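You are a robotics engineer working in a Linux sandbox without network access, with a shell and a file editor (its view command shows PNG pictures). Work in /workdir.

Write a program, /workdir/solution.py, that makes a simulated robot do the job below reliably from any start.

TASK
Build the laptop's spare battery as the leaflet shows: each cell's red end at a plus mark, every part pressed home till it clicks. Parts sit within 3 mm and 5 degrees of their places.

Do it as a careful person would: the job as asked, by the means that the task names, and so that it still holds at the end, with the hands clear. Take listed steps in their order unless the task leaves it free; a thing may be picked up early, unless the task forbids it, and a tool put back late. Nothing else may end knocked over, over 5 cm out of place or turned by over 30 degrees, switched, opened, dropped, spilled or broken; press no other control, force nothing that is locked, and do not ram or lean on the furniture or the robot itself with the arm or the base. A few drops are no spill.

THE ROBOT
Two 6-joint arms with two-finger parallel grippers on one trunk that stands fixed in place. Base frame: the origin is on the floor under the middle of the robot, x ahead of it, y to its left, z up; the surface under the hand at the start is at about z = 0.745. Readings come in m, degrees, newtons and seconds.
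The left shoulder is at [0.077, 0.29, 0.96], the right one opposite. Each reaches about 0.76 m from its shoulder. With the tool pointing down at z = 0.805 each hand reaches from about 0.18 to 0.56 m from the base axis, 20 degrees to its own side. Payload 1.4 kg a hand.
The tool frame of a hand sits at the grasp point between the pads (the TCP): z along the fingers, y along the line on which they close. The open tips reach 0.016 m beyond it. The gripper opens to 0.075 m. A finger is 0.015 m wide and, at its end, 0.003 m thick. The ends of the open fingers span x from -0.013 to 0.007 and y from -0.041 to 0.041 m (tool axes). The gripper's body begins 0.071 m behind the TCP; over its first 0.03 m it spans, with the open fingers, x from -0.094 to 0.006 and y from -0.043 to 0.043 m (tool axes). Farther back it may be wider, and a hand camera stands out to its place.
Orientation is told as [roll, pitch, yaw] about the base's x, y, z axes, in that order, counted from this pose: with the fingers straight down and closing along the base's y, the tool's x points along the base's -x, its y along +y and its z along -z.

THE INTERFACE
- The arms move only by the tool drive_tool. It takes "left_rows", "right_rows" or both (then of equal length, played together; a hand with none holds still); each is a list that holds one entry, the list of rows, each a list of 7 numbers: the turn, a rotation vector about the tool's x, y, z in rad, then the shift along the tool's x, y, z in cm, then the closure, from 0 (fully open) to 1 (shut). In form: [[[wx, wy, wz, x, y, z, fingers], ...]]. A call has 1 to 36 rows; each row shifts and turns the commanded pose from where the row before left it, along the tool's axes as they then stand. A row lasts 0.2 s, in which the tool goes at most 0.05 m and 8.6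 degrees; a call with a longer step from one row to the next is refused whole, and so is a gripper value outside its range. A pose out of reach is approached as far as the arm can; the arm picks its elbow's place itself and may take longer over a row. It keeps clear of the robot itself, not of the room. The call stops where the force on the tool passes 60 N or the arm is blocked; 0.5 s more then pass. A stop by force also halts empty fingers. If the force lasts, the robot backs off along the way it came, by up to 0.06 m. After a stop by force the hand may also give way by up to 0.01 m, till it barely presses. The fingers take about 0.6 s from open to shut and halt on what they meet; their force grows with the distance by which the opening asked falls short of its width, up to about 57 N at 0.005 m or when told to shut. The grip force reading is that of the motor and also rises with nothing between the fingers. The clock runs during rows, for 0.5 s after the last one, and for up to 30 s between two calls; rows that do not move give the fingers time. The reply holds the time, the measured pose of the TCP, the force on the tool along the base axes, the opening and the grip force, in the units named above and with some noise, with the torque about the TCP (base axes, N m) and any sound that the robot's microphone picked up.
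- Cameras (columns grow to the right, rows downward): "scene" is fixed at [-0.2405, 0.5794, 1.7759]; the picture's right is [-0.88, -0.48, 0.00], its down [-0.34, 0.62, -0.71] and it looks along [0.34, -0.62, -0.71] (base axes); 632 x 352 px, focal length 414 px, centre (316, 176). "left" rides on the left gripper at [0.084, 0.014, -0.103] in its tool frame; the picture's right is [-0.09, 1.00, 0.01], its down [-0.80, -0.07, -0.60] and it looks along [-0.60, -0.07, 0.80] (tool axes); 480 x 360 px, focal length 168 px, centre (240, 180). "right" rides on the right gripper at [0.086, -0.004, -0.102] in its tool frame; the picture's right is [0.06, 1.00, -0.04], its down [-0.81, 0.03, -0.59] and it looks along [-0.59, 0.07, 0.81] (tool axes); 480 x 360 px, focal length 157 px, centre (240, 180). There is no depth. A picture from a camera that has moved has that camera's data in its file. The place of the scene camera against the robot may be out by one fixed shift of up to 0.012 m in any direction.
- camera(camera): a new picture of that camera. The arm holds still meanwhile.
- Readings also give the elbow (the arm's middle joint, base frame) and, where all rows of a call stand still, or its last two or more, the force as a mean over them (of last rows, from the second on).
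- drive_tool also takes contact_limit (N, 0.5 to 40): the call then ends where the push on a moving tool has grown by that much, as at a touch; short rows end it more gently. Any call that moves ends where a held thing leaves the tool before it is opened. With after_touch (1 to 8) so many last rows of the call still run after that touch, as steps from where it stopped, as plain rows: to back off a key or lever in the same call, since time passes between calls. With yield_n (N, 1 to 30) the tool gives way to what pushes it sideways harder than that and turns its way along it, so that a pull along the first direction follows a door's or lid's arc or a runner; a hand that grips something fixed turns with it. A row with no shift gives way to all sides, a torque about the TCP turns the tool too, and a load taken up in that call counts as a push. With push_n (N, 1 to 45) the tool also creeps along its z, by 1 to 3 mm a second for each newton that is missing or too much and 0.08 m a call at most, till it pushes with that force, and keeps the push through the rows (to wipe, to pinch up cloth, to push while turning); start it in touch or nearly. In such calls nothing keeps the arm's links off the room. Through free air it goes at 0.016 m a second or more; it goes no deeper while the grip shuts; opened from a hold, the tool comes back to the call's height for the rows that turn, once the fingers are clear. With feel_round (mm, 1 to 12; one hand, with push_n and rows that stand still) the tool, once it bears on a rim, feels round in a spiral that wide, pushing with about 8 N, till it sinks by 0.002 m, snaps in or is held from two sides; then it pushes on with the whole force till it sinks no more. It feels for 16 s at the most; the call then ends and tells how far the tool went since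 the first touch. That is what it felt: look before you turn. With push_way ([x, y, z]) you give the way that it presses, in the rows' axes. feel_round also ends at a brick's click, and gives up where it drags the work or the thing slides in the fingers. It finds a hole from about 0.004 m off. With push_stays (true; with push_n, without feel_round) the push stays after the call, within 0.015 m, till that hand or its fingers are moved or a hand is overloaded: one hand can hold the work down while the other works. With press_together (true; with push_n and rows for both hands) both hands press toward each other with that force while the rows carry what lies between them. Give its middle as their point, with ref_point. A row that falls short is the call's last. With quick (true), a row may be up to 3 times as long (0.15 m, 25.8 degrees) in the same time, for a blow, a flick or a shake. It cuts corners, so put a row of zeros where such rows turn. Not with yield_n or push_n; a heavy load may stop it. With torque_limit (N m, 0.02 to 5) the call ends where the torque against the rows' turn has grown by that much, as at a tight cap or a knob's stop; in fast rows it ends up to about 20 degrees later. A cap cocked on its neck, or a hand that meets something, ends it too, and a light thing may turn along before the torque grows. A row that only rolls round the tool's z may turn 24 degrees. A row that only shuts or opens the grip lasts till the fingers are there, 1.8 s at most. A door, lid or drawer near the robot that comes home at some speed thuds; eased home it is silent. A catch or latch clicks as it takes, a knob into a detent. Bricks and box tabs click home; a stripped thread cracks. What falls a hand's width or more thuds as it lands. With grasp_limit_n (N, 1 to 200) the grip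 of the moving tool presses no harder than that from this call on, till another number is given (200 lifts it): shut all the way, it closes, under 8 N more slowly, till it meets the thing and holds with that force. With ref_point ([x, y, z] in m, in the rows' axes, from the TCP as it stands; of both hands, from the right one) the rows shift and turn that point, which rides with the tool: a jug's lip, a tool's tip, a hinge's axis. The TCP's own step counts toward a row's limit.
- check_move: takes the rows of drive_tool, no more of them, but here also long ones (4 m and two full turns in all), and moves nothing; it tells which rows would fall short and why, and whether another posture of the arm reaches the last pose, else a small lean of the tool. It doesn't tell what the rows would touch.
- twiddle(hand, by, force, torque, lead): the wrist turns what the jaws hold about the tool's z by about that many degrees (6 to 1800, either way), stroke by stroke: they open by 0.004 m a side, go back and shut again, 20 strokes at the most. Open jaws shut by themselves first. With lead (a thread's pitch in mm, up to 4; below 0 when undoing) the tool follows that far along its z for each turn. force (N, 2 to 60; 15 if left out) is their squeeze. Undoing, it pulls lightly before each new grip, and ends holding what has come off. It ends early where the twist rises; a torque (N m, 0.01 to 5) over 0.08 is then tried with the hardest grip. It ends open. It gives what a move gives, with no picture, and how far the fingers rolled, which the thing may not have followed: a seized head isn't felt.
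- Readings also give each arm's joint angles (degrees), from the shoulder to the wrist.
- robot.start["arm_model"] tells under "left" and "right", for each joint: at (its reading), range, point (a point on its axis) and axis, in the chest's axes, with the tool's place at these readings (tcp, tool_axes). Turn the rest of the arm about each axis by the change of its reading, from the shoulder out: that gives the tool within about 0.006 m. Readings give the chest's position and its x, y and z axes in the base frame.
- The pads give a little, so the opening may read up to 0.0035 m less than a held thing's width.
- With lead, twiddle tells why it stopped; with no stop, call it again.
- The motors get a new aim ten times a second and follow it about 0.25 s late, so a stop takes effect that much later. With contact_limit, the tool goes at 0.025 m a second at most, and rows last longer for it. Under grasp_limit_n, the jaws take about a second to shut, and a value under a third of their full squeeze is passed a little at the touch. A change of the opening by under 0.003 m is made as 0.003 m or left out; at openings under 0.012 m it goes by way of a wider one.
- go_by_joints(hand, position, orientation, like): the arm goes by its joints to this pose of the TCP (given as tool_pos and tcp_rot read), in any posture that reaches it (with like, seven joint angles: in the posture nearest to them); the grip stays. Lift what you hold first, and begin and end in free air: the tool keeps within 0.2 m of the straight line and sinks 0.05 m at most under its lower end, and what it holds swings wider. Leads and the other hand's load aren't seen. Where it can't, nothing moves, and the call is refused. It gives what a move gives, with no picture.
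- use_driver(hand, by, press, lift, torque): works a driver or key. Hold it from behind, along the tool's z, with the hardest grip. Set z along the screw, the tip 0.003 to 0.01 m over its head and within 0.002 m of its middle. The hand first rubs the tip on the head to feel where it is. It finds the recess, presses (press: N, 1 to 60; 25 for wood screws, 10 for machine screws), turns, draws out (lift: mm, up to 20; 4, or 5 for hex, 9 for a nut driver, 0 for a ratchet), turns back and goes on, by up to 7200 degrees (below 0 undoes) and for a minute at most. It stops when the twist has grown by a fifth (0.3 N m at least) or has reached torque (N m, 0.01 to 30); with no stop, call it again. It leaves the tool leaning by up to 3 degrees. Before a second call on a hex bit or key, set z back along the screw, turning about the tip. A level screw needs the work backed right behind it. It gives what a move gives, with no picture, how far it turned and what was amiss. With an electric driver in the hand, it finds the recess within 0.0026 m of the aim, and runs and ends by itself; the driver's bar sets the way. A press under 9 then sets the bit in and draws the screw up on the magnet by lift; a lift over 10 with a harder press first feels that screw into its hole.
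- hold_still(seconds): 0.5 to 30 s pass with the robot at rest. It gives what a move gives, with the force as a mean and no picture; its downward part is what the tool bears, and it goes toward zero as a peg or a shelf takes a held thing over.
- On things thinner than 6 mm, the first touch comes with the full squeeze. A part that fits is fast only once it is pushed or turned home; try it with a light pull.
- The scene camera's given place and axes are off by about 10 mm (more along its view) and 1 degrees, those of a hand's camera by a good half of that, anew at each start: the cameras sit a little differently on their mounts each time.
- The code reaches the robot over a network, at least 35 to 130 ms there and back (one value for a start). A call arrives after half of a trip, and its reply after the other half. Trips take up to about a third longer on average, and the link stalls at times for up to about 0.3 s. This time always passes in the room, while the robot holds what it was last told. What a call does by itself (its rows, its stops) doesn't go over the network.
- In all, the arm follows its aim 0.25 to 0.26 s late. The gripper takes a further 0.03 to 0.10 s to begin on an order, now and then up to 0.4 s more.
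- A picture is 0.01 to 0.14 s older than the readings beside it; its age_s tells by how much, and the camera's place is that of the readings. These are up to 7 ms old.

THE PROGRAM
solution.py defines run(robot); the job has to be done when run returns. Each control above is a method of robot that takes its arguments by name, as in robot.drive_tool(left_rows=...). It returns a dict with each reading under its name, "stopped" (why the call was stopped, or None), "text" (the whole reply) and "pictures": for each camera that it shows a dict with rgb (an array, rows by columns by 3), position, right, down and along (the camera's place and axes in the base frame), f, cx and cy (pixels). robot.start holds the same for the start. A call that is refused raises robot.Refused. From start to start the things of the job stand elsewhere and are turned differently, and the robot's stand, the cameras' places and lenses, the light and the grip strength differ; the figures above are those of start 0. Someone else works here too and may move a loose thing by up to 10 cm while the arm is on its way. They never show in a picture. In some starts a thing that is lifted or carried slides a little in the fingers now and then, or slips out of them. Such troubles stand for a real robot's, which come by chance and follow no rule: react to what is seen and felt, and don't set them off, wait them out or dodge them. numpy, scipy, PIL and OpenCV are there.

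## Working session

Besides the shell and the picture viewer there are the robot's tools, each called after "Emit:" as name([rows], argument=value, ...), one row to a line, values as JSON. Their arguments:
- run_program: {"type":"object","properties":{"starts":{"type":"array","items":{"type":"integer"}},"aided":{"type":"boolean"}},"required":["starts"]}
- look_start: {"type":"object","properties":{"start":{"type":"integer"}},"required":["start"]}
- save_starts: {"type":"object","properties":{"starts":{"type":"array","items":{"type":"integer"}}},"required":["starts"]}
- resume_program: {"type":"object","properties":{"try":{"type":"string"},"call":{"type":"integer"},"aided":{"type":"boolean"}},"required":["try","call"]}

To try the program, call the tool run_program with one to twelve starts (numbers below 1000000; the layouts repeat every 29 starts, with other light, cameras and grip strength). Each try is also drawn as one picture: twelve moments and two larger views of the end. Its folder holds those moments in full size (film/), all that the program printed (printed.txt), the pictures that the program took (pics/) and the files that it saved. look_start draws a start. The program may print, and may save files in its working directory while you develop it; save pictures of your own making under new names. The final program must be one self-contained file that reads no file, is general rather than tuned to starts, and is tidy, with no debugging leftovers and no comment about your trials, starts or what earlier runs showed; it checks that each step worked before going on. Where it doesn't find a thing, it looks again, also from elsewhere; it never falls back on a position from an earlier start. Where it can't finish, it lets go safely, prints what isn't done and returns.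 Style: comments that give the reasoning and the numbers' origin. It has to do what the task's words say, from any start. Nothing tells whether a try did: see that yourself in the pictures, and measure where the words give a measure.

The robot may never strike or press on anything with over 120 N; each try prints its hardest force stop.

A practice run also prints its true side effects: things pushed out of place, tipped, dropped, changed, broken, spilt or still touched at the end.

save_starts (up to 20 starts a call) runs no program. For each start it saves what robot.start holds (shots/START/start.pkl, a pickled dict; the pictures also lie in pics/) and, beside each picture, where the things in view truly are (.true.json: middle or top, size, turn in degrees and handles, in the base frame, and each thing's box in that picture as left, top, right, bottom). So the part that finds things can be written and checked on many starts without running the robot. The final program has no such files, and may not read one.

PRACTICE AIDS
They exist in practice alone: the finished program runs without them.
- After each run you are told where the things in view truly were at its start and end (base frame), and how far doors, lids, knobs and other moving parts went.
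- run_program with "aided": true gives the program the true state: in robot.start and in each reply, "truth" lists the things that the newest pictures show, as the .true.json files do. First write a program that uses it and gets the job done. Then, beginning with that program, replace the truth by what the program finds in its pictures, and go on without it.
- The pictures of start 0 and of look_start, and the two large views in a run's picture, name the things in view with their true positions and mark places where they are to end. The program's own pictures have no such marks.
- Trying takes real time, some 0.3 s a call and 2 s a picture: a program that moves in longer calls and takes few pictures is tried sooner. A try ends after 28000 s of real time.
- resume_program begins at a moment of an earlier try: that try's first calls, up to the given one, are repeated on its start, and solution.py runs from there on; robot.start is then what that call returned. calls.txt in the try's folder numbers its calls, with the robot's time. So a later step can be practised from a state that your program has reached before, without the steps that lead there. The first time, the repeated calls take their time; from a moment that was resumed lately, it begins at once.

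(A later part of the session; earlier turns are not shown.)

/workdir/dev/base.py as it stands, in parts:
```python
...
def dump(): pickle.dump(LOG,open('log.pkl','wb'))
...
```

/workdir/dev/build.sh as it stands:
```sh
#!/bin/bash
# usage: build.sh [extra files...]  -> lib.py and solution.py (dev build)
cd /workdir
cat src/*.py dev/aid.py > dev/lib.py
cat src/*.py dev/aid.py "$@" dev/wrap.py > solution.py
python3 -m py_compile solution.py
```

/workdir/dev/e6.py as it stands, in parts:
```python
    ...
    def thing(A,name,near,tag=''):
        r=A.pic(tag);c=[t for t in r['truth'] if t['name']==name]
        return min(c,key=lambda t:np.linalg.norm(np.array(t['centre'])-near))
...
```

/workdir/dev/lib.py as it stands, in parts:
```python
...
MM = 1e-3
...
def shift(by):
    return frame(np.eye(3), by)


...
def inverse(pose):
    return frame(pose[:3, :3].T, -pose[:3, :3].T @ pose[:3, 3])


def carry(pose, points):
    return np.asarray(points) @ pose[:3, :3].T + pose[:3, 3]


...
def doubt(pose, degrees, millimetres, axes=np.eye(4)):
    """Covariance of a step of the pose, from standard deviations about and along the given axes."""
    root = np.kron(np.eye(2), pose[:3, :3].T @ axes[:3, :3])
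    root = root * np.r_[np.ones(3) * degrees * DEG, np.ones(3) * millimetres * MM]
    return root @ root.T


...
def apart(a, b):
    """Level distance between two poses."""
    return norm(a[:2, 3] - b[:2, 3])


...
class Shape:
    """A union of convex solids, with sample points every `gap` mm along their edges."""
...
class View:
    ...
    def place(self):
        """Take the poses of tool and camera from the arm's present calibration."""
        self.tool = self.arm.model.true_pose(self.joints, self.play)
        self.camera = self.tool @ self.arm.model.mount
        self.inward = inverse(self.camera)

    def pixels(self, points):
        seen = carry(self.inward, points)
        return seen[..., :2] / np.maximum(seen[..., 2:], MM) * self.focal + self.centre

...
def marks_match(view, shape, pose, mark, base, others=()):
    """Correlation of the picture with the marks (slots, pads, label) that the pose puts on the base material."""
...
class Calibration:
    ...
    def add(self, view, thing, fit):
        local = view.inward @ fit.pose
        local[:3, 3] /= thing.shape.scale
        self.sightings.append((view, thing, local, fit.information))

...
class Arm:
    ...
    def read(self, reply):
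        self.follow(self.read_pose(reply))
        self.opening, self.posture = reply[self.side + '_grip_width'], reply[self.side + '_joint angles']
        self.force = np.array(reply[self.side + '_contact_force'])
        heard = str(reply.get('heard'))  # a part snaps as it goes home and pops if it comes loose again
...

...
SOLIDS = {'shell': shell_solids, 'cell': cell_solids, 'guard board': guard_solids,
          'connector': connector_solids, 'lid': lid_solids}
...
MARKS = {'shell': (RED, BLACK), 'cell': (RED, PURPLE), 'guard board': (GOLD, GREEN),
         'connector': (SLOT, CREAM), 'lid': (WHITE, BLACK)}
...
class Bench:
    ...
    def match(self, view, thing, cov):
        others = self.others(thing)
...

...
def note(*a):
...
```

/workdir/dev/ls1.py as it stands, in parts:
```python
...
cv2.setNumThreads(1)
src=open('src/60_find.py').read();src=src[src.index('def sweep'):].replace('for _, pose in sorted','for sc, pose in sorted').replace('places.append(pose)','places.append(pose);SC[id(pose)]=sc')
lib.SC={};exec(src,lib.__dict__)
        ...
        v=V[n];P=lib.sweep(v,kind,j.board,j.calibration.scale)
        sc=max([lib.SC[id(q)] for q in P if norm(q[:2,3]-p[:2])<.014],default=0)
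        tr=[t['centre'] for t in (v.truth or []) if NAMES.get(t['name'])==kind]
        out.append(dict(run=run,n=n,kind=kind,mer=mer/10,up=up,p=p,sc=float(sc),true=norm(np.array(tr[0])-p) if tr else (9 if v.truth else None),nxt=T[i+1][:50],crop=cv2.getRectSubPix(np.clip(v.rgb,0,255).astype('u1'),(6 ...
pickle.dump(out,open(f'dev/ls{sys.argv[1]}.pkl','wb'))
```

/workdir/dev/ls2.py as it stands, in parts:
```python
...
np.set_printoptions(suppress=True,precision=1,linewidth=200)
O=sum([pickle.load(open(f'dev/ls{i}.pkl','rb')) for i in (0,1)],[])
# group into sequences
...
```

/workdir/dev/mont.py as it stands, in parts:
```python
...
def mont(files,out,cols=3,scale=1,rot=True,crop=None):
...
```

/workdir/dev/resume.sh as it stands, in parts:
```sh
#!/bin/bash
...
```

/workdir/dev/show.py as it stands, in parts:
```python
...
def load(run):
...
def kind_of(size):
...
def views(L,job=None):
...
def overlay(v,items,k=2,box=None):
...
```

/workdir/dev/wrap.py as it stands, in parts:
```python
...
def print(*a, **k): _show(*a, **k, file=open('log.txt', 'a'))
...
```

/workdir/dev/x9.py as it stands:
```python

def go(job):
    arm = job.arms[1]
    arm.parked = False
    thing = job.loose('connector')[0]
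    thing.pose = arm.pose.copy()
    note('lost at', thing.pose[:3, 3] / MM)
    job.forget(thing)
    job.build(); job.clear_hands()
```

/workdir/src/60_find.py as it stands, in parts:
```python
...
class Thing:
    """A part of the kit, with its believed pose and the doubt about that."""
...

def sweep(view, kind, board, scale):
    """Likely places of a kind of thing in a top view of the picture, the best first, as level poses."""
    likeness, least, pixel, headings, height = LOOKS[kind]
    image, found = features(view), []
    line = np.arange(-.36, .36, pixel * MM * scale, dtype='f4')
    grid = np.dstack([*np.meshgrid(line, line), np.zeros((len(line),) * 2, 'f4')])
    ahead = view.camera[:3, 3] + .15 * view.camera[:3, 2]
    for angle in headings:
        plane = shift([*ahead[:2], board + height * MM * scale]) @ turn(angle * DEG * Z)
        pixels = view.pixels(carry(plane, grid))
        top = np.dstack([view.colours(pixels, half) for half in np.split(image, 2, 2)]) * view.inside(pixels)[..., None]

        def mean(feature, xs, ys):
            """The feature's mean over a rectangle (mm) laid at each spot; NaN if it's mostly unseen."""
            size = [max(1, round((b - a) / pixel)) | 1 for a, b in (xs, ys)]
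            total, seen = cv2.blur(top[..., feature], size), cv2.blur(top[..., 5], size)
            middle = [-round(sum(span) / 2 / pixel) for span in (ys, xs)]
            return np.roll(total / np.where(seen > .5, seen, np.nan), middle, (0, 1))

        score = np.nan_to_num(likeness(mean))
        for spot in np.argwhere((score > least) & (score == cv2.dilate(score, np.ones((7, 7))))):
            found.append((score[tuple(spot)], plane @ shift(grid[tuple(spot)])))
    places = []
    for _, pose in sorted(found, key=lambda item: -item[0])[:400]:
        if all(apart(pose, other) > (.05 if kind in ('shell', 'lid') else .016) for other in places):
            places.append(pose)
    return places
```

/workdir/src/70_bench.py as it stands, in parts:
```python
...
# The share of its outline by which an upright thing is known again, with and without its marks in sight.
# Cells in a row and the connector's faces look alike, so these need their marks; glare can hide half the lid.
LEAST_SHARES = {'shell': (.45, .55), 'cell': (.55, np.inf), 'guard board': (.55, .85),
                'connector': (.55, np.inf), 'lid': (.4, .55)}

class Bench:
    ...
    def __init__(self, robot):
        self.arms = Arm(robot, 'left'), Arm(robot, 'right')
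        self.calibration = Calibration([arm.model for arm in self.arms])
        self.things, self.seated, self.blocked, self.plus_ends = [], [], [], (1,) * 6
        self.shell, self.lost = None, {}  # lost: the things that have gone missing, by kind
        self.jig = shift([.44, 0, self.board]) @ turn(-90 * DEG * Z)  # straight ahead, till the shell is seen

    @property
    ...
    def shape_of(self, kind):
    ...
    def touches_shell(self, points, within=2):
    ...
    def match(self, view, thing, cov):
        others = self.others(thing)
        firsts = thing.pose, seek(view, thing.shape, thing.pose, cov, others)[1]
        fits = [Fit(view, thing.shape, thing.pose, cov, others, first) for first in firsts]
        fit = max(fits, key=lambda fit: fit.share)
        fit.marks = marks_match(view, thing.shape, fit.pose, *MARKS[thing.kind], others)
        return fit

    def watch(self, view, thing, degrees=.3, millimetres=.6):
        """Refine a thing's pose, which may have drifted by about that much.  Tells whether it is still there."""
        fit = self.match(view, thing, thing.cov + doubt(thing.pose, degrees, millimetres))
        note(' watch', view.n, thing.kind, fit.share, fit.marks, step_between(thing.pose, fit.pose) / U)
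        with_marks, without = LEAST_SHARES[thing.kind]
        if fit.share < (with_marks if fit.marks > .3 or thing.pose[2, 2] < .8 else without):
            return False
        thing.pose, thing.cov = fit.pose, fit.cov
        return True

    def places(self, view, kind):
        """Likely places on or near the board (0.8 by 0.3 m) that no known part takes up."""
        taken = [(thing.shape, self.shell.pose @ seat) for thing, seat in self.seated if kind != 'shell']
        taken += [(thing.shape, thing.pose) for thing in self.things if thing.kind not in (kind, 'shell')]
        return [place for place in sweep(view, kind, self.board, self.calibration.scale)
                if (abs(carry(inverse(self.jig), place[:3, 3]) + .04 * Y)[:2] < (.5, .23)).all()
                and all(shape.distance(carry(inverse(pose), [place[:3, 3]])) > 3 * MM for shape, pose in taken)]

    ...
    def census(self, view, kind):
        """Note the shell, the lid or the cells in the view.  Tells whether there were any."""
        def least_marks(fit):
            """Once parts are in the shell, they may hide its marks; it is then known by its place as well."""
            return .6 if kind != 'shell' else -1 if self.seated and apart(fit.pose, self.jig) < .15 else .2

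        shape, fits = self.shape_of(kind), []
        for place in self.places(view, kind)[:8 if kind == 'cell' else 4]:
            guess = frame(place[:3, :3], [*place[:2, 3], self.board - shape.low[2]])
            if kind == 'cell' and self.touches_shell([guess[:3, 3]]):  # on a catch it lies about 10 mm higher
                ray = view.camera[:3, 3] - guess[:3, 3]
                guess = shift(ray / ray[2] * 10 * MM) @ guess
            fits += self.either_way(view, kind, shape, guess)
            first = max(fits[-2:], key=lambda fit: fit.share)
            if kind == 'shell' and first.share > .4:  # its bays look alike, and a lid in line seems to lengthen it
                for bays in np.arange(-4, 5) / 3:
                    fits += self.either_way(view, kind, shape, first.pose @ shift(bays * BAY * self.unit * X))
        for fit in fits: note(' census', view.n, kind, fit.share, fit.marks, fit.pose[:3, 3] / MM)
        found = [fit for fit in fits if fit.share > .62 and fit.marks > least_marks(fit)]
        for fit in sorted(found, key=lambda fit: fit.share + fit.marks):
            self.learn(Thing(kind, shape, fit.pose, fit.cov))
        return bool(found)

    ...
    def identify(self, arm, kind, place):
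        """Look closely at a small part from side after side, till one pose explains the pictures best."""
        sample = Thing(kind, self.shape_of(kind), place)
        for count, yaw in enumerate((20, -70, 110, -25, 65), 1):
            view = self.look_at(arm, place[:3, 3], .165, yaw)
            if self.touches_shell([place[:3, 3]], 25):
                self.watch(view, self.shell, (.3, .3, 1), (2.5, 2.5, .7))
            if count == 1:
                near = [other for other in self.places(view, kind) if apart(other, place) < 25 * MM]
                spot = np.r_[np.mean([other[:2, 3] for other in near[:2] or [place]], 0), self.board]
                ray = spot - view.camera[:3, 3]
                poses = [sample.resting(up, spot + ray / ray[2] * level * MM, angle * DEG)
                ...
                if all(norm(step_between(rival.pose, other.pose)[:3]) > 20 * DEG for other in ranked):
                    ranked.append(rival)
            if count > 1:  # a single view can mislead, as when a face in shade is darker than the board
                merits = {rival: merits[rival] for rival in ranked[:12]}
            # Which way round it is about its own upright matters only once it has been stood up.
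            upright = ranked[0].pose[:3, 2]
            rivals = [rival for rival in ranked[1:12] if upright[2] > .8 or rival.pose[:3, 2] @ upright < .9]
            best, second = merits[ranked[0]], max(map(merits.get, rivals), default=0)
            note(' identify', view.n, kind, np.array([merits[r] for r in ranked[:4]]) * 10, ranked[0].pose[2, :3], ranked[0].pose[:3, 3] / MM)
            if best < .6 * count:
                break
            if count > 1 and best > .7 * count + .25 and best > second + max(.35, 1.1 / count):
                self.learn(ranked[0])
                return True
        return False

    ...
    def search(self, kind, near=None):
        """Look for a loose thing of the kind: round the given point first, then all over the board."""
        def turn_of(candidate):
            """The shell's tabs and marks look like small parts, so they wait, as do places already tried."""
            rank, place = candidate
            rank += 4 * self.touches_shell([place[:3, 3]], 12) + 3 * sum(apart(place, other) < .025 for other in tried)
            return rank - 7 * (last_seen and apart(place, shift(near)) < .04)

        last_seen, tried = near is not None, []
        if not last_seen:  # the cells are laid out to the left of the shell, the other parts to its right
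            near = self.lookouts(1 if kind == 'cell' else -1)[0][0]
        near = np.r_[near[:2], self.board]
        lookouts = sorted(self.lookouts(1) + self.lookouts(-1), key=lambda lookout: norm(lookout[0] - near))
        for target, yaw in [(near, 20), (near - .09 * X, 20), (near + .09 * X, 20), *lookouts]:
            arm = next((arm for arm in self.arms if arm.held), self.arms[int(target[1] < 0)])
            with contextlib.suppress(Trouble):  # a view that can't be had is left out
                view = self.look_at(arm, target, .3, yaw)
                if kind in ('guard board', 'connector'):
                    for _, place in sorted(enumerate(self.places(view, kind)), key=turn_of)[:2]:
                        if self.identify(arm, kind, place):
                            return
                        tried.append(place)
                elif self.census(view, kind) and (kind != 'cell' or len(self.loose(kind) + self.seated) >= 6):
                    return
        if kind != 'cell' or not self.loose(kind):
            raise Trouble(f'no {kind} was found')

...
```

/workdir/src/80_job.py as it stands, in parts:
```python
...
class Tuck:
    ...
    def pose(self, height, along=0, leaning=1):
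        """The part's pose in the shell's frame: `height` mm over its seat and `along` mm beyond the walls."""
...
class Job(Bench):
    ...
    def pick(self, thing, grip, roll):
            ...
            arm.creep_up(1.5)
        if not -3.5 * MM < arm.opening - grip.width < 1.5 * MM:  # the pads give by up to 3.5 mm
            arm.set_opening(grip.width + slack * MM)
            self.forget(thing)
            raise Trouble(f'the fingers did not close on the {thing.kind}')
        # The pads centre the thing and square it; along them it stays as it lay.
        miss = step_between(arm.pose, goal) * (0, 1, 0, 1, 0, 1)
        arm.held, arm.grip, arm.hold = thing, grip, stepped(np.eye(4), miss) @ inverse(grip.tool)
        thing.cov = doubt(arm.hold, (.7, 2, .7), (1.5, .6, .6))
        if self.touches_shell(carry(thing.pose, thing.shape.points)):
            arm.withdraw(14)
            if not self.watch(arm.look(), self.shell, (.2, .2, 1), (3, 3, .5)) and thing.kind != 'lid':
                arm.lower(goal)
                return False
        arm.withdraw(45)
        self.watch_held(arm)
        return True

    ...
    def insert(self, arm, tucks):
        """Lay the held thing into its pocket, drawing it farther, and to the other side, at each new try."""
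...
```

```bash
cd /workdir && sed -n '/===== connector/,/===== lid/p' runs/056_start147/log.txt | cut -c1-160 | grep -v "^  " | head -60; sed -i 's/norm(q\[:2,3\]-p\[:2\])<.014/norm(q[:2,3]-p[:2])<.025/; s/ls{sys.argv\[1\]}/ls{sys.argv[1]}b/' dev/ls1.py; (timeout 500 python3 -m dev.ls1 0 & timeout 500 python3 -m dev.ls1 1; wait) 2>&1 | tail -3; sed -i 's/ls{i}.pkl/ls{i}b.pkl/; s/\.014/.022/g' dev/ls2.py; python3 -m dev.ls2
```

```text
===== connector call 785 t 0
PLAN connector 7.22 19.34 right [0. 1. 0.] -32.81 0 True
 watch 789 connector 0.58 0.55 [ 0.1 -0.3  0.3  0.   0.4  0.8]
 watch 792 connector 0.45 0.55 [-0.6 -0.1  0.2 -0.8 -0.3 -0.4]
 watch 792 connector 0.51 -0.09 [ 1.1 -0.6 -0.1 -1.8 -3.7 -2.7]
TROUBLE 792 the connector is not where it was
Setback with the connector: the connector is not where it was.
 identify 799 connector [15.9 15.1 11.2  8.9] [1. 0. 0.] [ 347.4 -295.   768.2]
 identify 802 connector [33.6 26.7 25.6 18.9] [1. 0. 0.] [ 347.4 -295.   769.5]
PLAN connector 9.3 19.34 right [0. 1. 0.] -33.11 0 True
 watch 804 connector 0.59 -0.2 [ 0.  -0.4 -0.8  4.7 -0.1 -9.5]
 watch 807 connector 0.39 -0.01 [ 0.4 -0.6  0.  -1.1 -0.7 -0.4]
 watch 807 connector 0.46 -0.03 [  2.9   8.9   1.2 -12.   -2.6  -6.3]
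TROUBLE 807 the connector is not where it was
Setback with the connector: the connector is not where it was.
 identify 814 connector [16.8 14.8 12.   9.1] [1. 0. 0.] [ 346.4 -295.   770.3]
 identify 817 connector [34.  26.6 25.6 18.7] [1. 0. 0.] [ 347.2 -295.1  769.9]
PLAN connector 11.25 19.34 right [0. 1. 0.] -32.97 0 True
 watch 819 connector 0.63 0.59 [ 0.2 -0.1  0.3 -0.4  0.   1.7]
 watch 822 connector 0.46 0.58 [-0.4 -0.1  0.4 -0.4 -0.3 -0.3]
 watch 822 connector 0.51 -0.17 [ 0.6 -0.1  0.5 -0.7 -4.4 -0.9]
TROUBLE 822 the connector is not where it was
Setback with the connector: the connector is not where it was.
 identify 829 connector [16.5 14.7 11.8  8.5] [1. 0. 0.] [ 347.2 -295.1  768.3]
 identify 832 connector [33.1 25.2 24.7 17.4] [1. 0. 0.] [ 347.3 -294.8  769.4]
PLAN connector 13.19 19.34 right [0. 1. 0.] -32.8 0 True
 watch 834 connector 0.59 0.56 [ 1.3  0.   0.1 -0.2 -0.3  1.3]
 watch 837 connector 0.52 0.48 [ 0.1 -0.2 -0.1 -0.2 -0.6  0. ]
 watch 837 connector 0.54 0.24 [ 0.2 -0.6 -0.4 -0.6 -0.9 -0.8]
TROUBLE 837 the connector is not where it was
Setback with the connector: the connector is not where it was.
 identify 844 connector [16.  14.7 11.4  8.3] [1. 0. 0.] [ 347.  -295.   768.9]
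 identify 847 connector [32.9 27.2 24.7 17.5] [1. 0. 0.] [ 347.3 -295.2  769.6]
PLAN connector 1.18 32.66 right [0. 0. 1.] 0.47 0 True
 watch 850 connector 0.84 0.64 [ 0.7 -0.1  0.   0.  -0.7 -0.2]
 watch 853 connector 0.88 0.65 [ 0.   0.2  0.5 -0.5  0.  -0.3]
 grip 16.5 17.56 [ 0.1  0.1 -0.1  0.7 -0.8  0.1]
 held 861 0.77 0.76 0.76 0 [-0.1  0.   0.6  0.  -0.1  0. ]
PLAN connector 5.58 19.25 right [ 0. -1.  0.] 33.0 0 True
 watch 882 connector 0.92 0.66 [0.  0.  0.  0.7 0.  0.1]
 watch 885 connector 0.9 0.69 [0.2 0.  0.  1.1 0.1 0.1]
 grip 21.1 21.82 [ 0.1  0.1 -0.1 -0.4 -0.8 -1.6]
 held 892 0.87 0.87 0.87 0 [-0.1 -0.2  0.   0.  -0.2  0.3]
 identify 907 connector [15.7  9.8  9.1  9. ] [0. 0. 1.] [341.6 -75.2 771.1]
 identify 910 connector [30.1 19.9 17.4 16.8] [0. 0. 1.] [342.3 -75.1 771.4]
PLAN connector 0.67 3.33 right [ 0. -1.  0.] 0.54 0 False
 watch 913 connector 0.99 0.59 [-0.2 -0.2  0.   1.4 -0.2  0.6]
 watch 916 connector 1.0 0.74 [-0.1 -0.2 -0.1 -0.2  0.2 -0.1]
 grip 21.1 21.82 [ 0.2 -0.1  0.4  1.2 -0.8  0. ]
 held 924 0.7 0.7 0.7 0 [ 0.  -0.2  0.   0.3 -0.1  0. ]
 held 927 0.83 0.82 0.82 0 [ 0.  -0.1  0.   0.1  0.   0. ]
 watch 927 shell 0.31 0.11 [ 0.   0.  -0.2 -7.3  3.5  0.5]
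 watch 927 shell 0.65 0.76 [-1.   1.4 -0.2 -7.9 14.   2.4]
 held 930 1.0 1.0 1.0 0 [ 0.  -0.2  0.   0.1  0.  -0.1]
 watch 930 shell 0.53 0.77 [ 0.4  0.2  0.  -0.9  0.2  0.2]
 held 950 1.0 1.0 1.0 0 [0.  0.1 0.  0.  0.  0.1]
 watch 950 shell 0.48 0.7 [ 0.6  0.2 -0.3 -2.3 -1.8 -0.1]
 watch 968 shell 0.6 0.85 [  0.4  -0.6   0.2 -12.5  -3.1  -0.7]
===== lid call 968 t 0
054_start65 list index out of range
053_start42 list index out of range
connector 294 with truth 294
 true 162 false 132
 true mean sc pct [2.64, 4.31, 5.14, 5.81, 6.37, 6.65, 7.07]
 false mean sc pct [0.0, 0.0, 0.0, 1.07, 3.16, 4.8, 7.36]
  T 047_start73 636 [3.32, 4.18] [1.48, 3.13] [0. 0. 1.] [424.2 -33.8 761.1]
  T 045_start39 630 [5.03, 3.52] [1.25, 2.6] [1. 0. 0.] [ 278.3 -290.8  764.3]
  T 041_start32 810 [0.0, 5.27] [1.48, 3.09] [1. 0. 0.] [410.7 121.7 757.1]
  T 045_start42 678 [5.38, 5.39] [1.54, 2.96] [0.1 0.  1. ] [284.9   2.3 752.7]
  T 045_start48 619 [5.5, 4.53] [1.36, 2.83] [0. 0. 1.] [298.3  47.4 757.6]
  T 041_start38 88 [5.5, 3.35] [1.71, 3.42] [1. 0. 0.] [ 213.8 -355.4  759.6]
  T 040_start19 72 [5.98, 5.83] [1.73, 3.55] [1. 0. 0.] [ 203.6 -280.5  757.8]
  T 039_start7 691 [6.08, 6.03] [1.42, 3.07] [0. 0. 1.] [262.  -49.2 766.9]
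  T 045_start43 934 [5.04, 6.1] [1.55, 3.22] [0. 0. 1.] [315.2 -55.2 770.8]
  T 047_start74 671 [5.75, 6.13] [1.54, 3.04] [0. 0. 1.] [ 265.9 -150.5  757.8]
  T 056_start139 76 [6.06, 6.16] [1.65, 3.25] [1. 0. 0.] [ 277.1 -389.6  763.4]
  T 047_start77 74 [6.16, 5.85] [1.75, 3.54] [1. 0. 0.] [ 203.5 -281.1  758.2]
  T 039_start14 112 [4.86, 6.17] [1.75, 3.5] [1. 0. 0.] [ 289.5 -301.6  770.8]
  T 045_start48 70 [6.25, 5.87] [1.61, 3.37] [1. 0. 0.] [ 203.1 -280.4  756.6]
  F 045_start58 87 [0.0, 0.0, 0.0] [2.33, 3.02, 3.8] [397.9 -16.1 767.4] 0.272  identify 95 c
  F 045_start58 101 [0.0, 0.0, 0.0] [2.3, 3.0, 3.47] [412.6  45.9 757.5] 0.333  identify 111 
  F 045_start58 698 [4.61, 6.91, 2.91, 5.51] [1.03, 2.07, 2.9, 4.03] [420.2 -79.7 763.8] 0.129 PLAN connector
  F 041_start15 853 [0.0, 1.78, 3.95] [0.94, 1.89, 2.92] [ 561.4 -361.8  745.3] 9 PLAN connector
  F 041_start15 873 [0.0, 0.0, 0.0, 0.0] [1.03, 1.71, 2.68, 3.53] [ 605.4 -366.9  739.4] 9  identify 881 
  F 041_start15 897 [0.0, 0.0, 0.0, 1.01, 0.0] [0.81, 1.73, 2.57, 3.26, 4.1] [ 574.1 -364.2  749.6] 9  identify 907 
  F 045_start47 96 [0.0, 0.0, 0.0, 0.0, 0.0] [1.13, 1.73, 2.45, 3.01, 4.04] [440.4  27.8 756.7] 9  identify 111 
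  F 041_start15 709 [0.0, 1.42, 0.0, 0.0, 0.0] [0.89, 1.66, 2.48, 3.13, 4.03] [ 586.6 -362.7  744.9] 9  identify 721 
  F 045_start43 135 [0.0, 0.0, 0.0, 0.0, 0.0] [0.87, 1.46, 2.09, 3.01, 3.95] [ 427.5 -134.3  764.6] 0.283  identify 155 
  F 045_start43 208 [0.0, 0.0, 0.0, 0.0, 0.0] [1.08, 1.59, 2.37, 3.07, 3.95] [ 406.5 -113.5  768.9] 0.285  identify 226 
  F 045_start47 79 [1.36, 0.0, 0.0, 0.0, 0.0] [1.03, 1.84, 2.43, 3.06, 3.89] [435.9  93.4 756.8] 9  identify 96 c
  F 045_start58 95 [0.0, 0.0] [0.87, 1.78] [422.7  77.9 765.7] 0.367  identify 101 
  F 045_start39 87 [2.58, 0.0, 0.0] [0.84, 1.61, 2.45] [471.7  27.4 766.6] 9 ===== cell cal
  F 040_start15 76 [0.0, 0.0, 0.0] [0.85, 1.7, 2.45] [535.8 -82.  752.2] 0.121 ===== cell cal
  F 039_start7 682 [5.44, 6.68] [0.9, 1.71] [ 381.2 -191.9  764.8] 0.188 PLAN connector
  F 045_start58 81 [0.0, 0.0] [1.05, 1.71] [420.    8.  767.3] 0.304  identify 87 c
  F 045_start58 111 [0.0, 0.0, 0.0, 0.0, 1.7] [0.98, 1.56, 2.24, 2.97, 3.8] [408.2  50.9 763.7] 0.336 ===== cell cal
  F 045_start43 170 [0.0, 0.0, 0.0, 0.0] [0.97, 1.51, 2.25, 3.08] [429.6 -63.9 765.5] 0.338  identify 184 
  F 041_start44 69 [1.66, 0.0, 0.0, 0.0] [0.78, 1.56, 2.14, 3.08] [540.1 -54.3 750.2] 9 ===== cell cal
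  F 045_start47 115 [0.0, 0.0, 0.0, 0.0, 2.14] [0.89, 1.72, 2.44, 3.21, 3.78] [440.1 -39.2 760.2] 9  identify 127 
  F 045_start43 270 [0.0, 0.0, 1.3, 0.0, 0.0] [1.11, 1.44, 2.09, 2.84, 3.74] [429.  -43.3 769.8] 9  identify 288 
  F 041_start15 883 [0.0, 7.28, 7.23, 6.33, 7.29] [0.67, 1.26, 2.0, 2.7, 3.64] [501.9 -39.6 761.9] 0.025  identify 897 
guard board 132 with truth 130
 true 111 false 19
 true mean sc pct [0.0, 0.08, 0.1, 0.13, 0.18, 0.39, 0.55]
 false mean sc pct [0.0, 0.0, 0.0, 0.0, 0.11, 0.12, 0.14]
  T 046_start60 1168 [0.0] [0.38] [ 1.   0.  -0.2] [319.9 -73.3 761.9]
  T 046_start60 975 [0.11, 0.0] [0.65, 1.16] [ 1.   0.  -0.2] [306.6 -73.  763.7]
  T 046_start60 1314 [0.16] [0.55] [-1.   0.  -0.2] [312.2 -75.  758.5]
  T 046_start60 1206 [0.0, 0.17, 0.12, 0.18, 0.0] [0.79, 1.71, 2.5, 3.44, 3.87] [-1.   0.  -0.3] [308.3 -70.2 768.8]
  T 046_start60 870 [0.0, 0.16, 0.13, 0.19, 0.0] [0.83, 1.73, 2.35, 3.31, 3.82] [-1.   0.  -0.3] [308.5 -70.7 768.6]
  T 046_start60 1051 [0.17, 0.17, 0.15, 0.19, 0.0] [0.77, 1.67, 2.29, 3.26, 3.84] [-1.   0.  -0.3] [308.5 -70.7 769.6]
  T 046_start60 632 [0.12, 0.2, 0.0, 0.18, 0.0] [0.9, 1.78, 2.5, 3.46, 4.19] [ 1.   0.  -0.3] [308.8 -71.1 770.1]
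  T 046_start60 931 [0.19, 0.2, 0.16, 0.16, 0.0] [0.85, 1.72, 2.22, 3.17, 3.89] [-1.   0.  -0.3] [308.6 -70.8 770.2]
  T 046_start60 819 [0.12, 0.0, 0.21, 0.0, 0.17] [0.63, 1.34, 2.28, 2.84, 3.76] [ 1.   0.  -0.2] [308.6 -71.4 770.5]
  T 046_start60 777 [0.0, 0.0, 0.17, 0.0, 0.21] [0.65, 1.35, 2.34, 2.89, 3.77] [ 1.   0.  -0.3] [309.  -71.3 770.4]
  T 046_start60 1257 [0.17, 0.15, 0.15, 0.21, 0.1] [0.79, 1.68, 2.22, 3.16, 3.81] [ 1.   0.  -0.3] [308.5 -71.  769.6]
  T 046_start60 1300 [0.11, 0.1, 0.21, 0.0, 0.21] [0.63, 1.32, 2.24, 2.77, 3.68] [-1.   0.  -0.2] [309.1 -71.6 770.4]
  T 046_start60 1182 [0.22, 0.21, 0.13, 0.21, 0.14] [0.86, 1.78, 2.35, 3.27, 4.12] [ 1.   0.  -0.3] [308.4 -70.9 770.1]
  T 046_start60 1100 [0.18, 0.19, 0.12, 0.23, 0.0] [0.86, 1.8, 2.4, 3.32, 4.22] [-1.   0.  -0.3] [308.2 -71.  770.2]
  F 046_start65 82 [0.0] [0.81] [346.7 -26.6 781.5] 9  watch 84 shel
  F 046_start65 84 [0.0] [1.13] [344.  -26.1 783.4] 0.422  identify 90 g
  F 046_start65 90 [0.12] [0.52] [419.1 233.8 768.7] 9  identify 95 c
  F 046_start72 65 [0.0] [0.18] [ 315.8 -445.1  768.2] 0.07  identify 68 g
  F 046_start72 68 [0.0] [0.36] [ 361.1 -446.1  773.6] 0.094  identify 73 g
  F 047_start65 80 [0.0] [0.85] [356.2 -15.5 765.9] 9  watch 82 shel
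  F 047_start65 82 [0.0] [1.21] [355.7 -15.5 774.4] 0.436  watch 84 shel
  F 047_start65 84 [0.0] [1.9] [357.  -19.8 767.8] 9  watch 86 shel
  F 047_start65 86 [0.0] [2.92] [354.8 -15.9 772.3] 9  watch 88 shel
  F 047_start65 88 [0.0] [3.48] [355.9 -19.3 766.1] 9  identify 96 g
  F 047_start65 96 [0.11] [0.47] [421.3 236.2 767.7] 9  identify 101 
  F 041_start37 69 [0.0] [0.35] [ 266.1 -285.3  759.2] 0.134  identify 74 g
  F 041_start37 74 [0.0] [0.12] [ 304.6 -312.3  760.7] 0.097  identify 81 g
  F 046_start60 700 [0.0] [0.56] [426.9 -33.5 777.8] 9  identify 705 
  F 046_start60 726 [0.0] [0.76] [ 434.9 -100.7  776.9] 9  watch 731 she
  F 046_start60 731 [0.0] [1.05] [444.1 -96.2 776.2] 0.14  identify 741 
  F 046_start60 921 [0.0] [0.7] [ 459.5 -188.3  776.8] 9  watch 926 she
  F 046_start60 926 [0.0] [1.11] [ 460.2 -185.9  777.5] 0.192  identify 931 
  F 046_start60 1172 [0.14] [0.43] [329.6 -70.7 764.9] 0.024 TROUBLE 1174 n
```

```bash
cd /workdir && python3 -m dev.show 056_start147 789,792,804,822 6 200,130,280,230 && cp v/a.png v/b.png && RAW=1 python3 -m dev.show 056_start147 789,792,804,822 6 200,130,280,230 && python3 -c "
import cv2,numpy as np
cv2.imwrite('v/a.png',np.vstack([cv2.imread('v/b.png'),cv2.imread('v/a.png')]))"
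```

```text
(no output)
```

View /workdir/v/a.png

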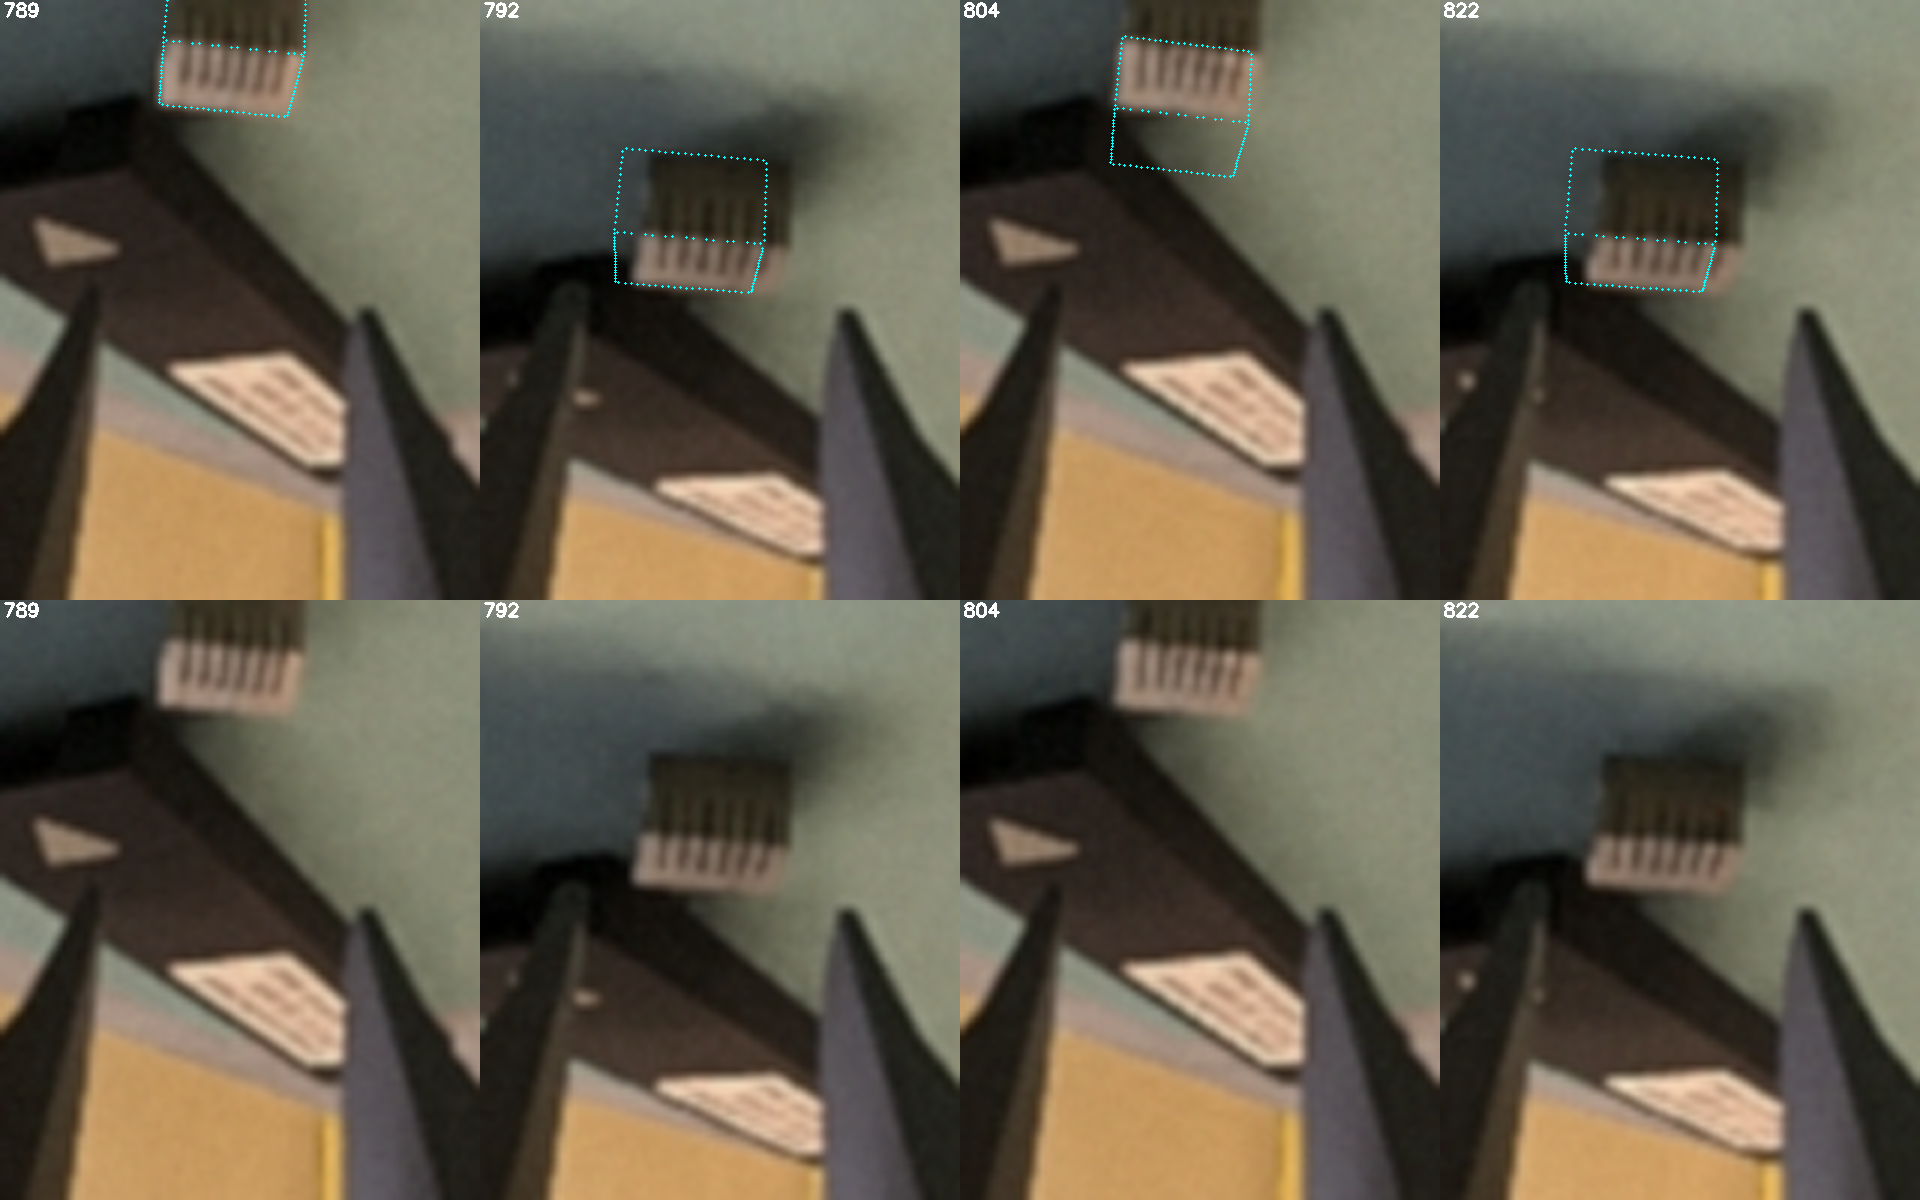

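```bash
cd /workdir && cat > dev/wm.py <<'E'
"""for each logged watch: marks of both fits"""
from dev.show import *
import dev.show as show, re
cv2.setNumThreads(1)
out=[]
runs=[d.split('/')[1] for d in sorted(glob.glob('runs/*/log.pkl')) if int(d[5:8])>=45]
for run in runs[int(sys.argv[1])::2]:
    T=open(f'runs/{run}/log.txt').read().split('\n')
    try: L=load(run);job,V=views(L)
    except Exception as e: print(run,e);continue
    W={(int(m[1]),m[2]) for m in (re.match(r' watch (\d+) (.*?) [-\d]',l) for l in T) if m and m[2]!='shell'}
    F={}
    for e in L:
        if e[0]=='fit': F.setdefault(e[1]['n'],[]).append(e[1])
    for n,kind in sorted(W):
        v=V[n];fs=[d for d in F[n] if kind_of(d['size'])==kind];sh=Shape(SOLIDS[kind](),fs[0]['scale'])
        for k in range(0,len(fs)-1,2):
            P=[v.camera@inverse(d['camera'])@d['pose'] for d in fs[k:k+2]]
            mk=[marks_match(v,sh,p,*MARKS[kind]) for p in P];shs=[d['share'] for d in fs[k:k+2]]
            d=abs(carry(P[0],sh.corners)-carry(P[1],sh.corners)).max()/MM
            c=np.clip(v.pixels(P[0][:3,3]).astype(int),45,(435,315));box=(c[0]-45,c[1]-45,c[0]+45,c[1]+45)
            keep=d>1 or max(shs)<.62
            out.append(dict(run=run,n=n,k=k,kind=kind,shares=shs,marks=mk,d=d,up=P[0][2,2],ims=[overlay(v,[(sh,p)],2.5,box) for p in P] if keep else None))
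pickle.dump(out,open(f'dev/wm{sys.argv[1]}.pkl','wb'))
E
(timeout 560 python3 -m dev.wm 0 & timeout 560 python3 -m dev.wm 1; wait) 2>&1 | tail
cat > dev/wm2.py <<'E'
import pickle,numpy as np,cv2
from dev.mont import mont
O=sum([pickle.load(open(f'dev/wm{i}.pkl','rb')) for i in (0,1)],[]);print(len(O))
ims=[]
for o in O:
    a=np.argmax(o['shares']);b=np.argmax(np.add(o['shares'],.5*np.array(o['marks'])))
    if a!=b and o['d']>1.5:
        print(o['run'],o['n'],o['kind'],np.round(o['shares'],2),np.round(o['marks'],2),round(o['d'],1));ims+=[o['ims'][a],o['ims'][b]]
if ims: mont(ims[:48],'v/a.png',8,1,rot=False)
ims=[]
print('low')
for o in O:
    b=np.argmax(np.add(o['shares'],.5*np.array(o['marks'])))
    if o['kind'] in('connector','guard board') and o['shares'][b]<.62:
        print(o['run'],o['n'],o['k'],o['kind'],round(o['shares'][b],2),round(o['marks'][b],2),round(o['up'],1));ims.append(o['ims'][b])
mont(ims[:48],'v/b.png',8,1,rot=False)
for kind in ('connector','guard board'):
    print(kind,'marks when not upright, share>.62',np.percentile([max(o['marks']) for o in O if o['kind']==kind and o['up']<.8 and max(o['shares'])>.62] or [0],[0,5,10,50]).round(2))
E
python3 -m dev.wm2
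```

```text
052_start65 list index out of range
054_start65 list index out of range
053_start42 list index out of range
1231
047_start60 753 connector [0.55 0.53] [-0.3   0.16] 2.3
047_start60 768 connector [0.57 0.59] [-0.07 -0.28] 3.0
047_start89 689 connector [0.66 0.64] [-0.11  0.09] 2.8
056_start147 804 connector [0.58 0.59] [ 0.62 -0.2 ] 8.9
056_start147 807 connector [0.44 0.46] [ 0.12 -0.03] 14.1
056_start147 822 connector [0.51 0.51] [ 0.19 -0.17] 3.8
low
045_start42 627 0 connector 0.6 0.64 0.0
047_start60 750 0 connector 0.58 0.37 0.0
047_start60 753 0 connector 0.46 0.56 0.0
047_start60 753 2 connector 0.53 0.16 -0.0
047_start60 765 0 connector 0.61 0.53 0.0
047_start60 768 0 connector 0.49 0.45 -0.0
047_start60 768 2 connector 0.57 -0.07 -0.0
047_start74 571 0 connector 0.62 0.47 0.0
047_start89 686 0 connector 0.61 0.68 0.0
047_start89 689 0 connector 0.47 0.7 0.0
045_start41 572 0 connector 0.56 0.28 -0.0
056_start147 789 0 connector 0.58 0.55 -0.0
056_start147 792 0 connector 0.45 0.55 -0.0
056_start147 792 2 connector 0.51 -0.09 -0.0
056_start147 804 0 connector 0.58 0.62 -0.0
056_start147 807 0 connector 0.39 -0.01 -0.0
056_start147 807 2 connector 0.44 0.12 -0.0
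056_start147 822 0 connector 0.46 0.58 -0.0
056_start147 822 2 connector 0.51 0.19 -0.0
056_start147 834 0 connector 0.59 0.56 0.0
056_start147 837 0 connector 0.52 0.48 0.0
056_start147 837 2 connector 0.54 0.25 -0.0
connector marks when not upright, share>.62 [0.09 0.51 0.54 0.64]
guard board marks when not upright, share>.62 [-0.09 -0.05 -0.04  0.  ]
```

```bash
cd /workdir && cat dev/ed.py && cat > /tmp/e.py <<'E'
import sys; sys.path.insert(0,'/workdir')
def sub(f,a,b):
    f='src/'+f; s=open(f).read(); assert s.count(a)==1,(f,a,s.count(a)); open(f,'w').write(s.replace(a,b))
B='70_bench.py'
sub(B,"""# Cells in a row and the connector's faces look alike, so these need their marks; glare can hide half the lid.
LEAST_SHARES = {'shell': (.45, .55), 'cell': (.55, np.inf), 'guard board': (.55, .85),
                'connector': (.55, np.inf), 'lid': (.4, .55)}""",
"""# Cells in a row and the connector's faces look alike, so these need their marks.  Glare can hide half the
# lid, and the hand's shadow half the connector.
LEAST_SHARES = {'shell': (.45, .55), 'cell': (.55, np.inf), 'guard board': (.55, .85),
                'connector': (.4, np.inf), 'lid': (.4, .55)}""")
sub(B,"""        self.shell, self.lost = None, {}  # lost: the things that have gone missing, by kind
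""","""        self.shell, self.lost = None, {}  # lost: the things that have gone missing, by kind
        self.tried = []  # the places looked at closely since a grip last took hold of something
""")
sub(B,"""        fit = max(fits, key=lambda fit: fit.share)
        fit.marks = marks_match(view, thing.shape, fit.pose, *MARKS[thing.kind], others)
        return fit
""","""        for fit in fits:
            fit.marks = marks_match(view, thing.shape, fit.pose, *MARKS[thing.kind], others)
        return max(fits, key=lambda fit: fit.share + fit.marks / 4)
""")
sub(B,"""        if fit.share < (with_marks if fit.marks > .3 or thing.pose[2, 2] < .8 else without):""",
"""        if fit.share < (with_marks if fit.marks > .3 else without if thing.pose[2, 2] > .8 else .55):""")
sub(B,"def places(self, view, kind):","def places(self, view, kind, strictness=1):")
sub(B,"sweep(view, kind, self.board, self.calibration.scale)","sweep(view, kind, self.board, self.calibration.scale, strictness)")
sub('60_find.py',"def sweep(view, kind, board, scale):","def sweep(view, kind, board, scale, strictness=1):")
sub('60_find.py',"np.argwhere((score > least) &","np.argwhere((score > least * strictness) &")
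sub(B,"""        sample = Thing(kind, self.shape_of(kind), place)
""","""        sample, plain = Thing(kind, self.shape_of(kind), place), False
""")
sub(B,"""            note(' identify', view.n, kind, np.array([merits[r] for r in ranked[:4]]) * 10, ranked[0].pose[2, :3], ranked[0].pose[:3, 3] / MM)
            if best < .6 * count:
                break
            if count > 1 and best > .7 * count + .25 and best > second + max(.35, 1.1 / count):
""","""            note(' identify', view.n, kind, np.array([merits[r] for r in ranked[:4]]) * 10, ranked[0].pose[2, :3], ranked[0].pose[:3, 3] / MM, plain)
            if best < .6 * count:
                break
            # Wood grain and the shell's ribs earn up to 1 in each view, but they don't plainly have the part's colour.
            plain |= any(apart(other, ranked[0].pose) < 25 * MM
                         for other in self.places(view, kind, 3 if kind == 'connector' else 1))
            if count > 1 and best > max((.7 if plain else 1.1) * count + .25, second + max(.35, 1.1 / count)):
""")
sub(B,"""            rank += 4 * self.touches_shell([place[:3, 3]], 12) + 3 * sum(apart(place, other) < .025 for other in tried)
            return rank - 7 * (last_seen and apart(place, shift(near)) < .04)

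        last_seen, tried = near is not None, []
""","""            rank += 4 * self.touches_shell([place[:3, 3]], 12)
            rank += 3 * sum(apart(place, other) < .025 for other in self.tried)
            return rank - 7 * (last_seen and apart(place, shift(near)) < .04)

        last_seen = near is not None
""")
sub(B,"""                        if self.identify(arm, kind, place):
                            return
                        tried.append(place)
""","""                        self.tried.append(place)
                        if self.identify(arm, kind, place):
                            return
""")
sub('80_job.py',"""        thing.cov = doubt(arm.hold, (.7, 2, .7), (1.5, .6, .6))
""","""        thing.cov, self.tried = doubt(arm.hold, (.7, 2, .7), (1.5, .6, .6)), []
""")
E
python3 /tmp/e.py && dev/resume.sh 056_start139 645 dev/x9.py && echo ok
```

```text
def sub(f,*pairs):
    s=open(f).read()
    for a,b in zip(pairs[::2],pairs[1::2]):
        assert s.count(a)==1,(s.count(a),a)
        s=s.replace(a,b)
    open(f,'w').write(s)
def between(f,a,b,new):
    s=open(f).read();i=s.index(a);j=s.index(b,i+1) if b else len(s)
    open(f,'w').write(s[:i]+new+s[j:])
ok
```

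Emit:
resume_program(try="055_start139", call=658, aided=true)

```text
start 139: the program ran to its end; ended at 958 s after 4 calls; force stops 0; side effects: none; picture: runs/058_start139/film.png
truly, at the start (base frame, m): battery cell middle [0.317, 0.174, 0.766], turned -3.0 degrees; battery cell middle [0.387, 0.232, 0.766], turned 90.0 degrees; battery cell middle [0.502, 0.275, 0.766], turned 118.0 degrees; battery cell middle [0.278, 0.128, 0.766], turned 21.0 degrees; battery cell middle [0.367, 0.083, 0.766], turned 144.0 degrees; battery cell middle [0.476, 0.124, 0.766], turned 37.0 degrees; guard board middle [0.325, -0.38, 0.765], turned 44.0 degrees; battery connector middle [0.301, -0.322, 0.764], turned 13.0 degrees; battery lid middle [0.494, -0.402, 0.766], turned -54.0 degrees; teal battery work board middle [0.402, -0.083, 0.754], turned -90.0 degrees; battery shell middle [0.44, -0.083, 0.766], turned -90.0 degrees; water bottle middle [-0.059, 0.567, 0.959], turned 32.0 degrees
truly, at the end (base frame, m): battery cell middle [0.453, -0.128, 0.769], turned -90.0 degrees; battery cell middle [0.43, 0.0, 0.769], turned -89.0 degrees; battery cell middle [0.43, -0.064, 0.769], turned -89.0 degrees; battery cell middle [0.43, -0.128, 0.769], turned -89.0 degrees; battery cell middle [0.453, -0.064, 0.769], turned -90.0 degrees; battery cell middle [0.453, 0.0, 0.769], turned -90.0 degrees; guard board middle [0.442, -0.17, 0.77], turned -90.0 degrees; battery connector middle [0.337, -0.239, 0.764], turned 5.0 degrees; battery lid middle [0.494, -0.402, 0.766], turned -54.0 degrees; teal battery work board middle [0.402, -0.083, 0.754], turned -90.0 degrees; battery shell middle [0.441, -0.081, 0.766], turned -90.0 degrees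; water bottle middle [-0.059, 0.567, 0.959], turned 32.0 degrees
                                                       ^^^^^^^^^^
AttributeError: 'Job' object has no attribute 'tried'
```

```bash
cd /workdir && grep "identify\|TROUBLE\|=====\|snap\|Error" runs/058_start139/log.txt | cut -c1-200 | head -50
```

```text
===== connector call 0 t 953
AttributeError: 'Job' object has no attribute 'tried'
```

```bash
cd /workdir && sed -i 's/    arm.parked = False/    arm.parked = False; job.tried = []/' dev/x9.py && dev/resume.sh 056_start139 645 dev/x9.py && echo ok
```

```text
ok
```

Emit:
resume_program(try="055_start139", call=658, aided=true)

```text
start 139: the program ran to its end; ended at 1233 s after 159 calls; force stops 0; side effects: none; picture: runs/059_start139/film.png
truly, at the start (base frame, m): battery cell middle [0.317, 0.174, 0.766], turned -3.0 degrees; battery cell middle [0.387, 0.232, 0.766], turned 90.0 degrees; battery cell middle [0.502, 0.275, 0.766], turned 118.0 degrees; battery cell middle [0.278, 0.128, 0.766], turned 21.0 degrees; battery cell middle [0.367, 0.083, 0.766], turned 144.0 degrees; battery cell middle [0.476, 0.124, 0.766], turned 37.0 degrees; guard board middle [0.325, -0.38, 0.765], turned 44.0 degrees; battery connector middle [0.301, -0.322, 0.764], turned 13.0 degrees; battery lid middle [0.494, -0.402, 0.766], turned -54.0 degrees; teal battery work board middle [0.402, -0.083, 0.754], turned -90.0 degrees; battery shell middle [0.44, -0.083, 0.766], turned -90.0 degrees; water bottle middle [-0.059, 0.567, 0.959], turned 32.0 degrees
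truly, at the end (base frame, m): battery cell middle [0.45, -0.126, 0.769], turned -90.0 degrees; battery cell middle [0.427, 0.002, 0.769], turned -89.0 degrees; battery cell middle [0.427, -0.062, 0.769], turned -89.0 degrees; battery cell middle [0.427, -0.126, 0.769], turned -89.0 degrees; battery cell middle [0.45, -0.062, 0.769], turned -90.0 degrees; battery cell middle [0.45, 0.002, 0.769], turned -90.0 degrees; battery lid middle [0.439, -0.079, 0.772], turned -90.0 degrees; water bottle middle [-0.059, 0.567, 0.959], turned 32.0 degrees
```

```bash
cd /workdir && grep "identify\|TROUBLE\|=====\|snap\|Error" runs/059_start139/log.txt | cut -c1-200 | head -50
```

```text
===== connector call 0 t 953
 identify 6 connector [1.5 1.4 1.3 1.2] [1. 0. 0.] [ 343.1 -241.4  763.6] False
 identify 8 connector [7.6 5.9 4.9 4.8] [0. 0. 1.] [ 243.1 -461.9  764.8] False
 identify 10 connector [15.6 10.1  8.6  8.5] [0. 0. 1.] [ 244.3 -461.9  751.9] False
 identify 12 connector [23.6 12.1 11.8 11.4] [0. 0. 1.] [ 247.3 -461.4  745. ] False
 identify 14 connector [30.4 17.7 16.8 15.8] [0. 0. 1.] [ 246.4 -461.7  743.8] False
 identify 16 connector [35.9 21.3 21.  20.2] [0. 0. 1.] [ 247.5 -461.8  743.1] False
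 identify 20 connector [13.6 10.6 10.3 10.1] [1. 0. 0.] [ 381.3 -180.3  763.2] False
 identify 22 connector [30.6 23.4 22.  18.1] [1. 0. 0.] [ 381.8 -179.5  762.8] True
 identify 51 connector [12.8 10.1  9.3  9.2] [0. 0. 1.] [ 340.5 -248.5  764.9] False
 identify 53 connector [28.2 22.3 18.9 18.6] [0. 0. 1.] [ 341.3 -247.9  764.8] True
   [100] ['heard: snap']
===== lid call 106 t 0
   [153] ['heard: snap']
```

```bash
cd /workdir && dev/build.sh
```

```text
(no output)
```

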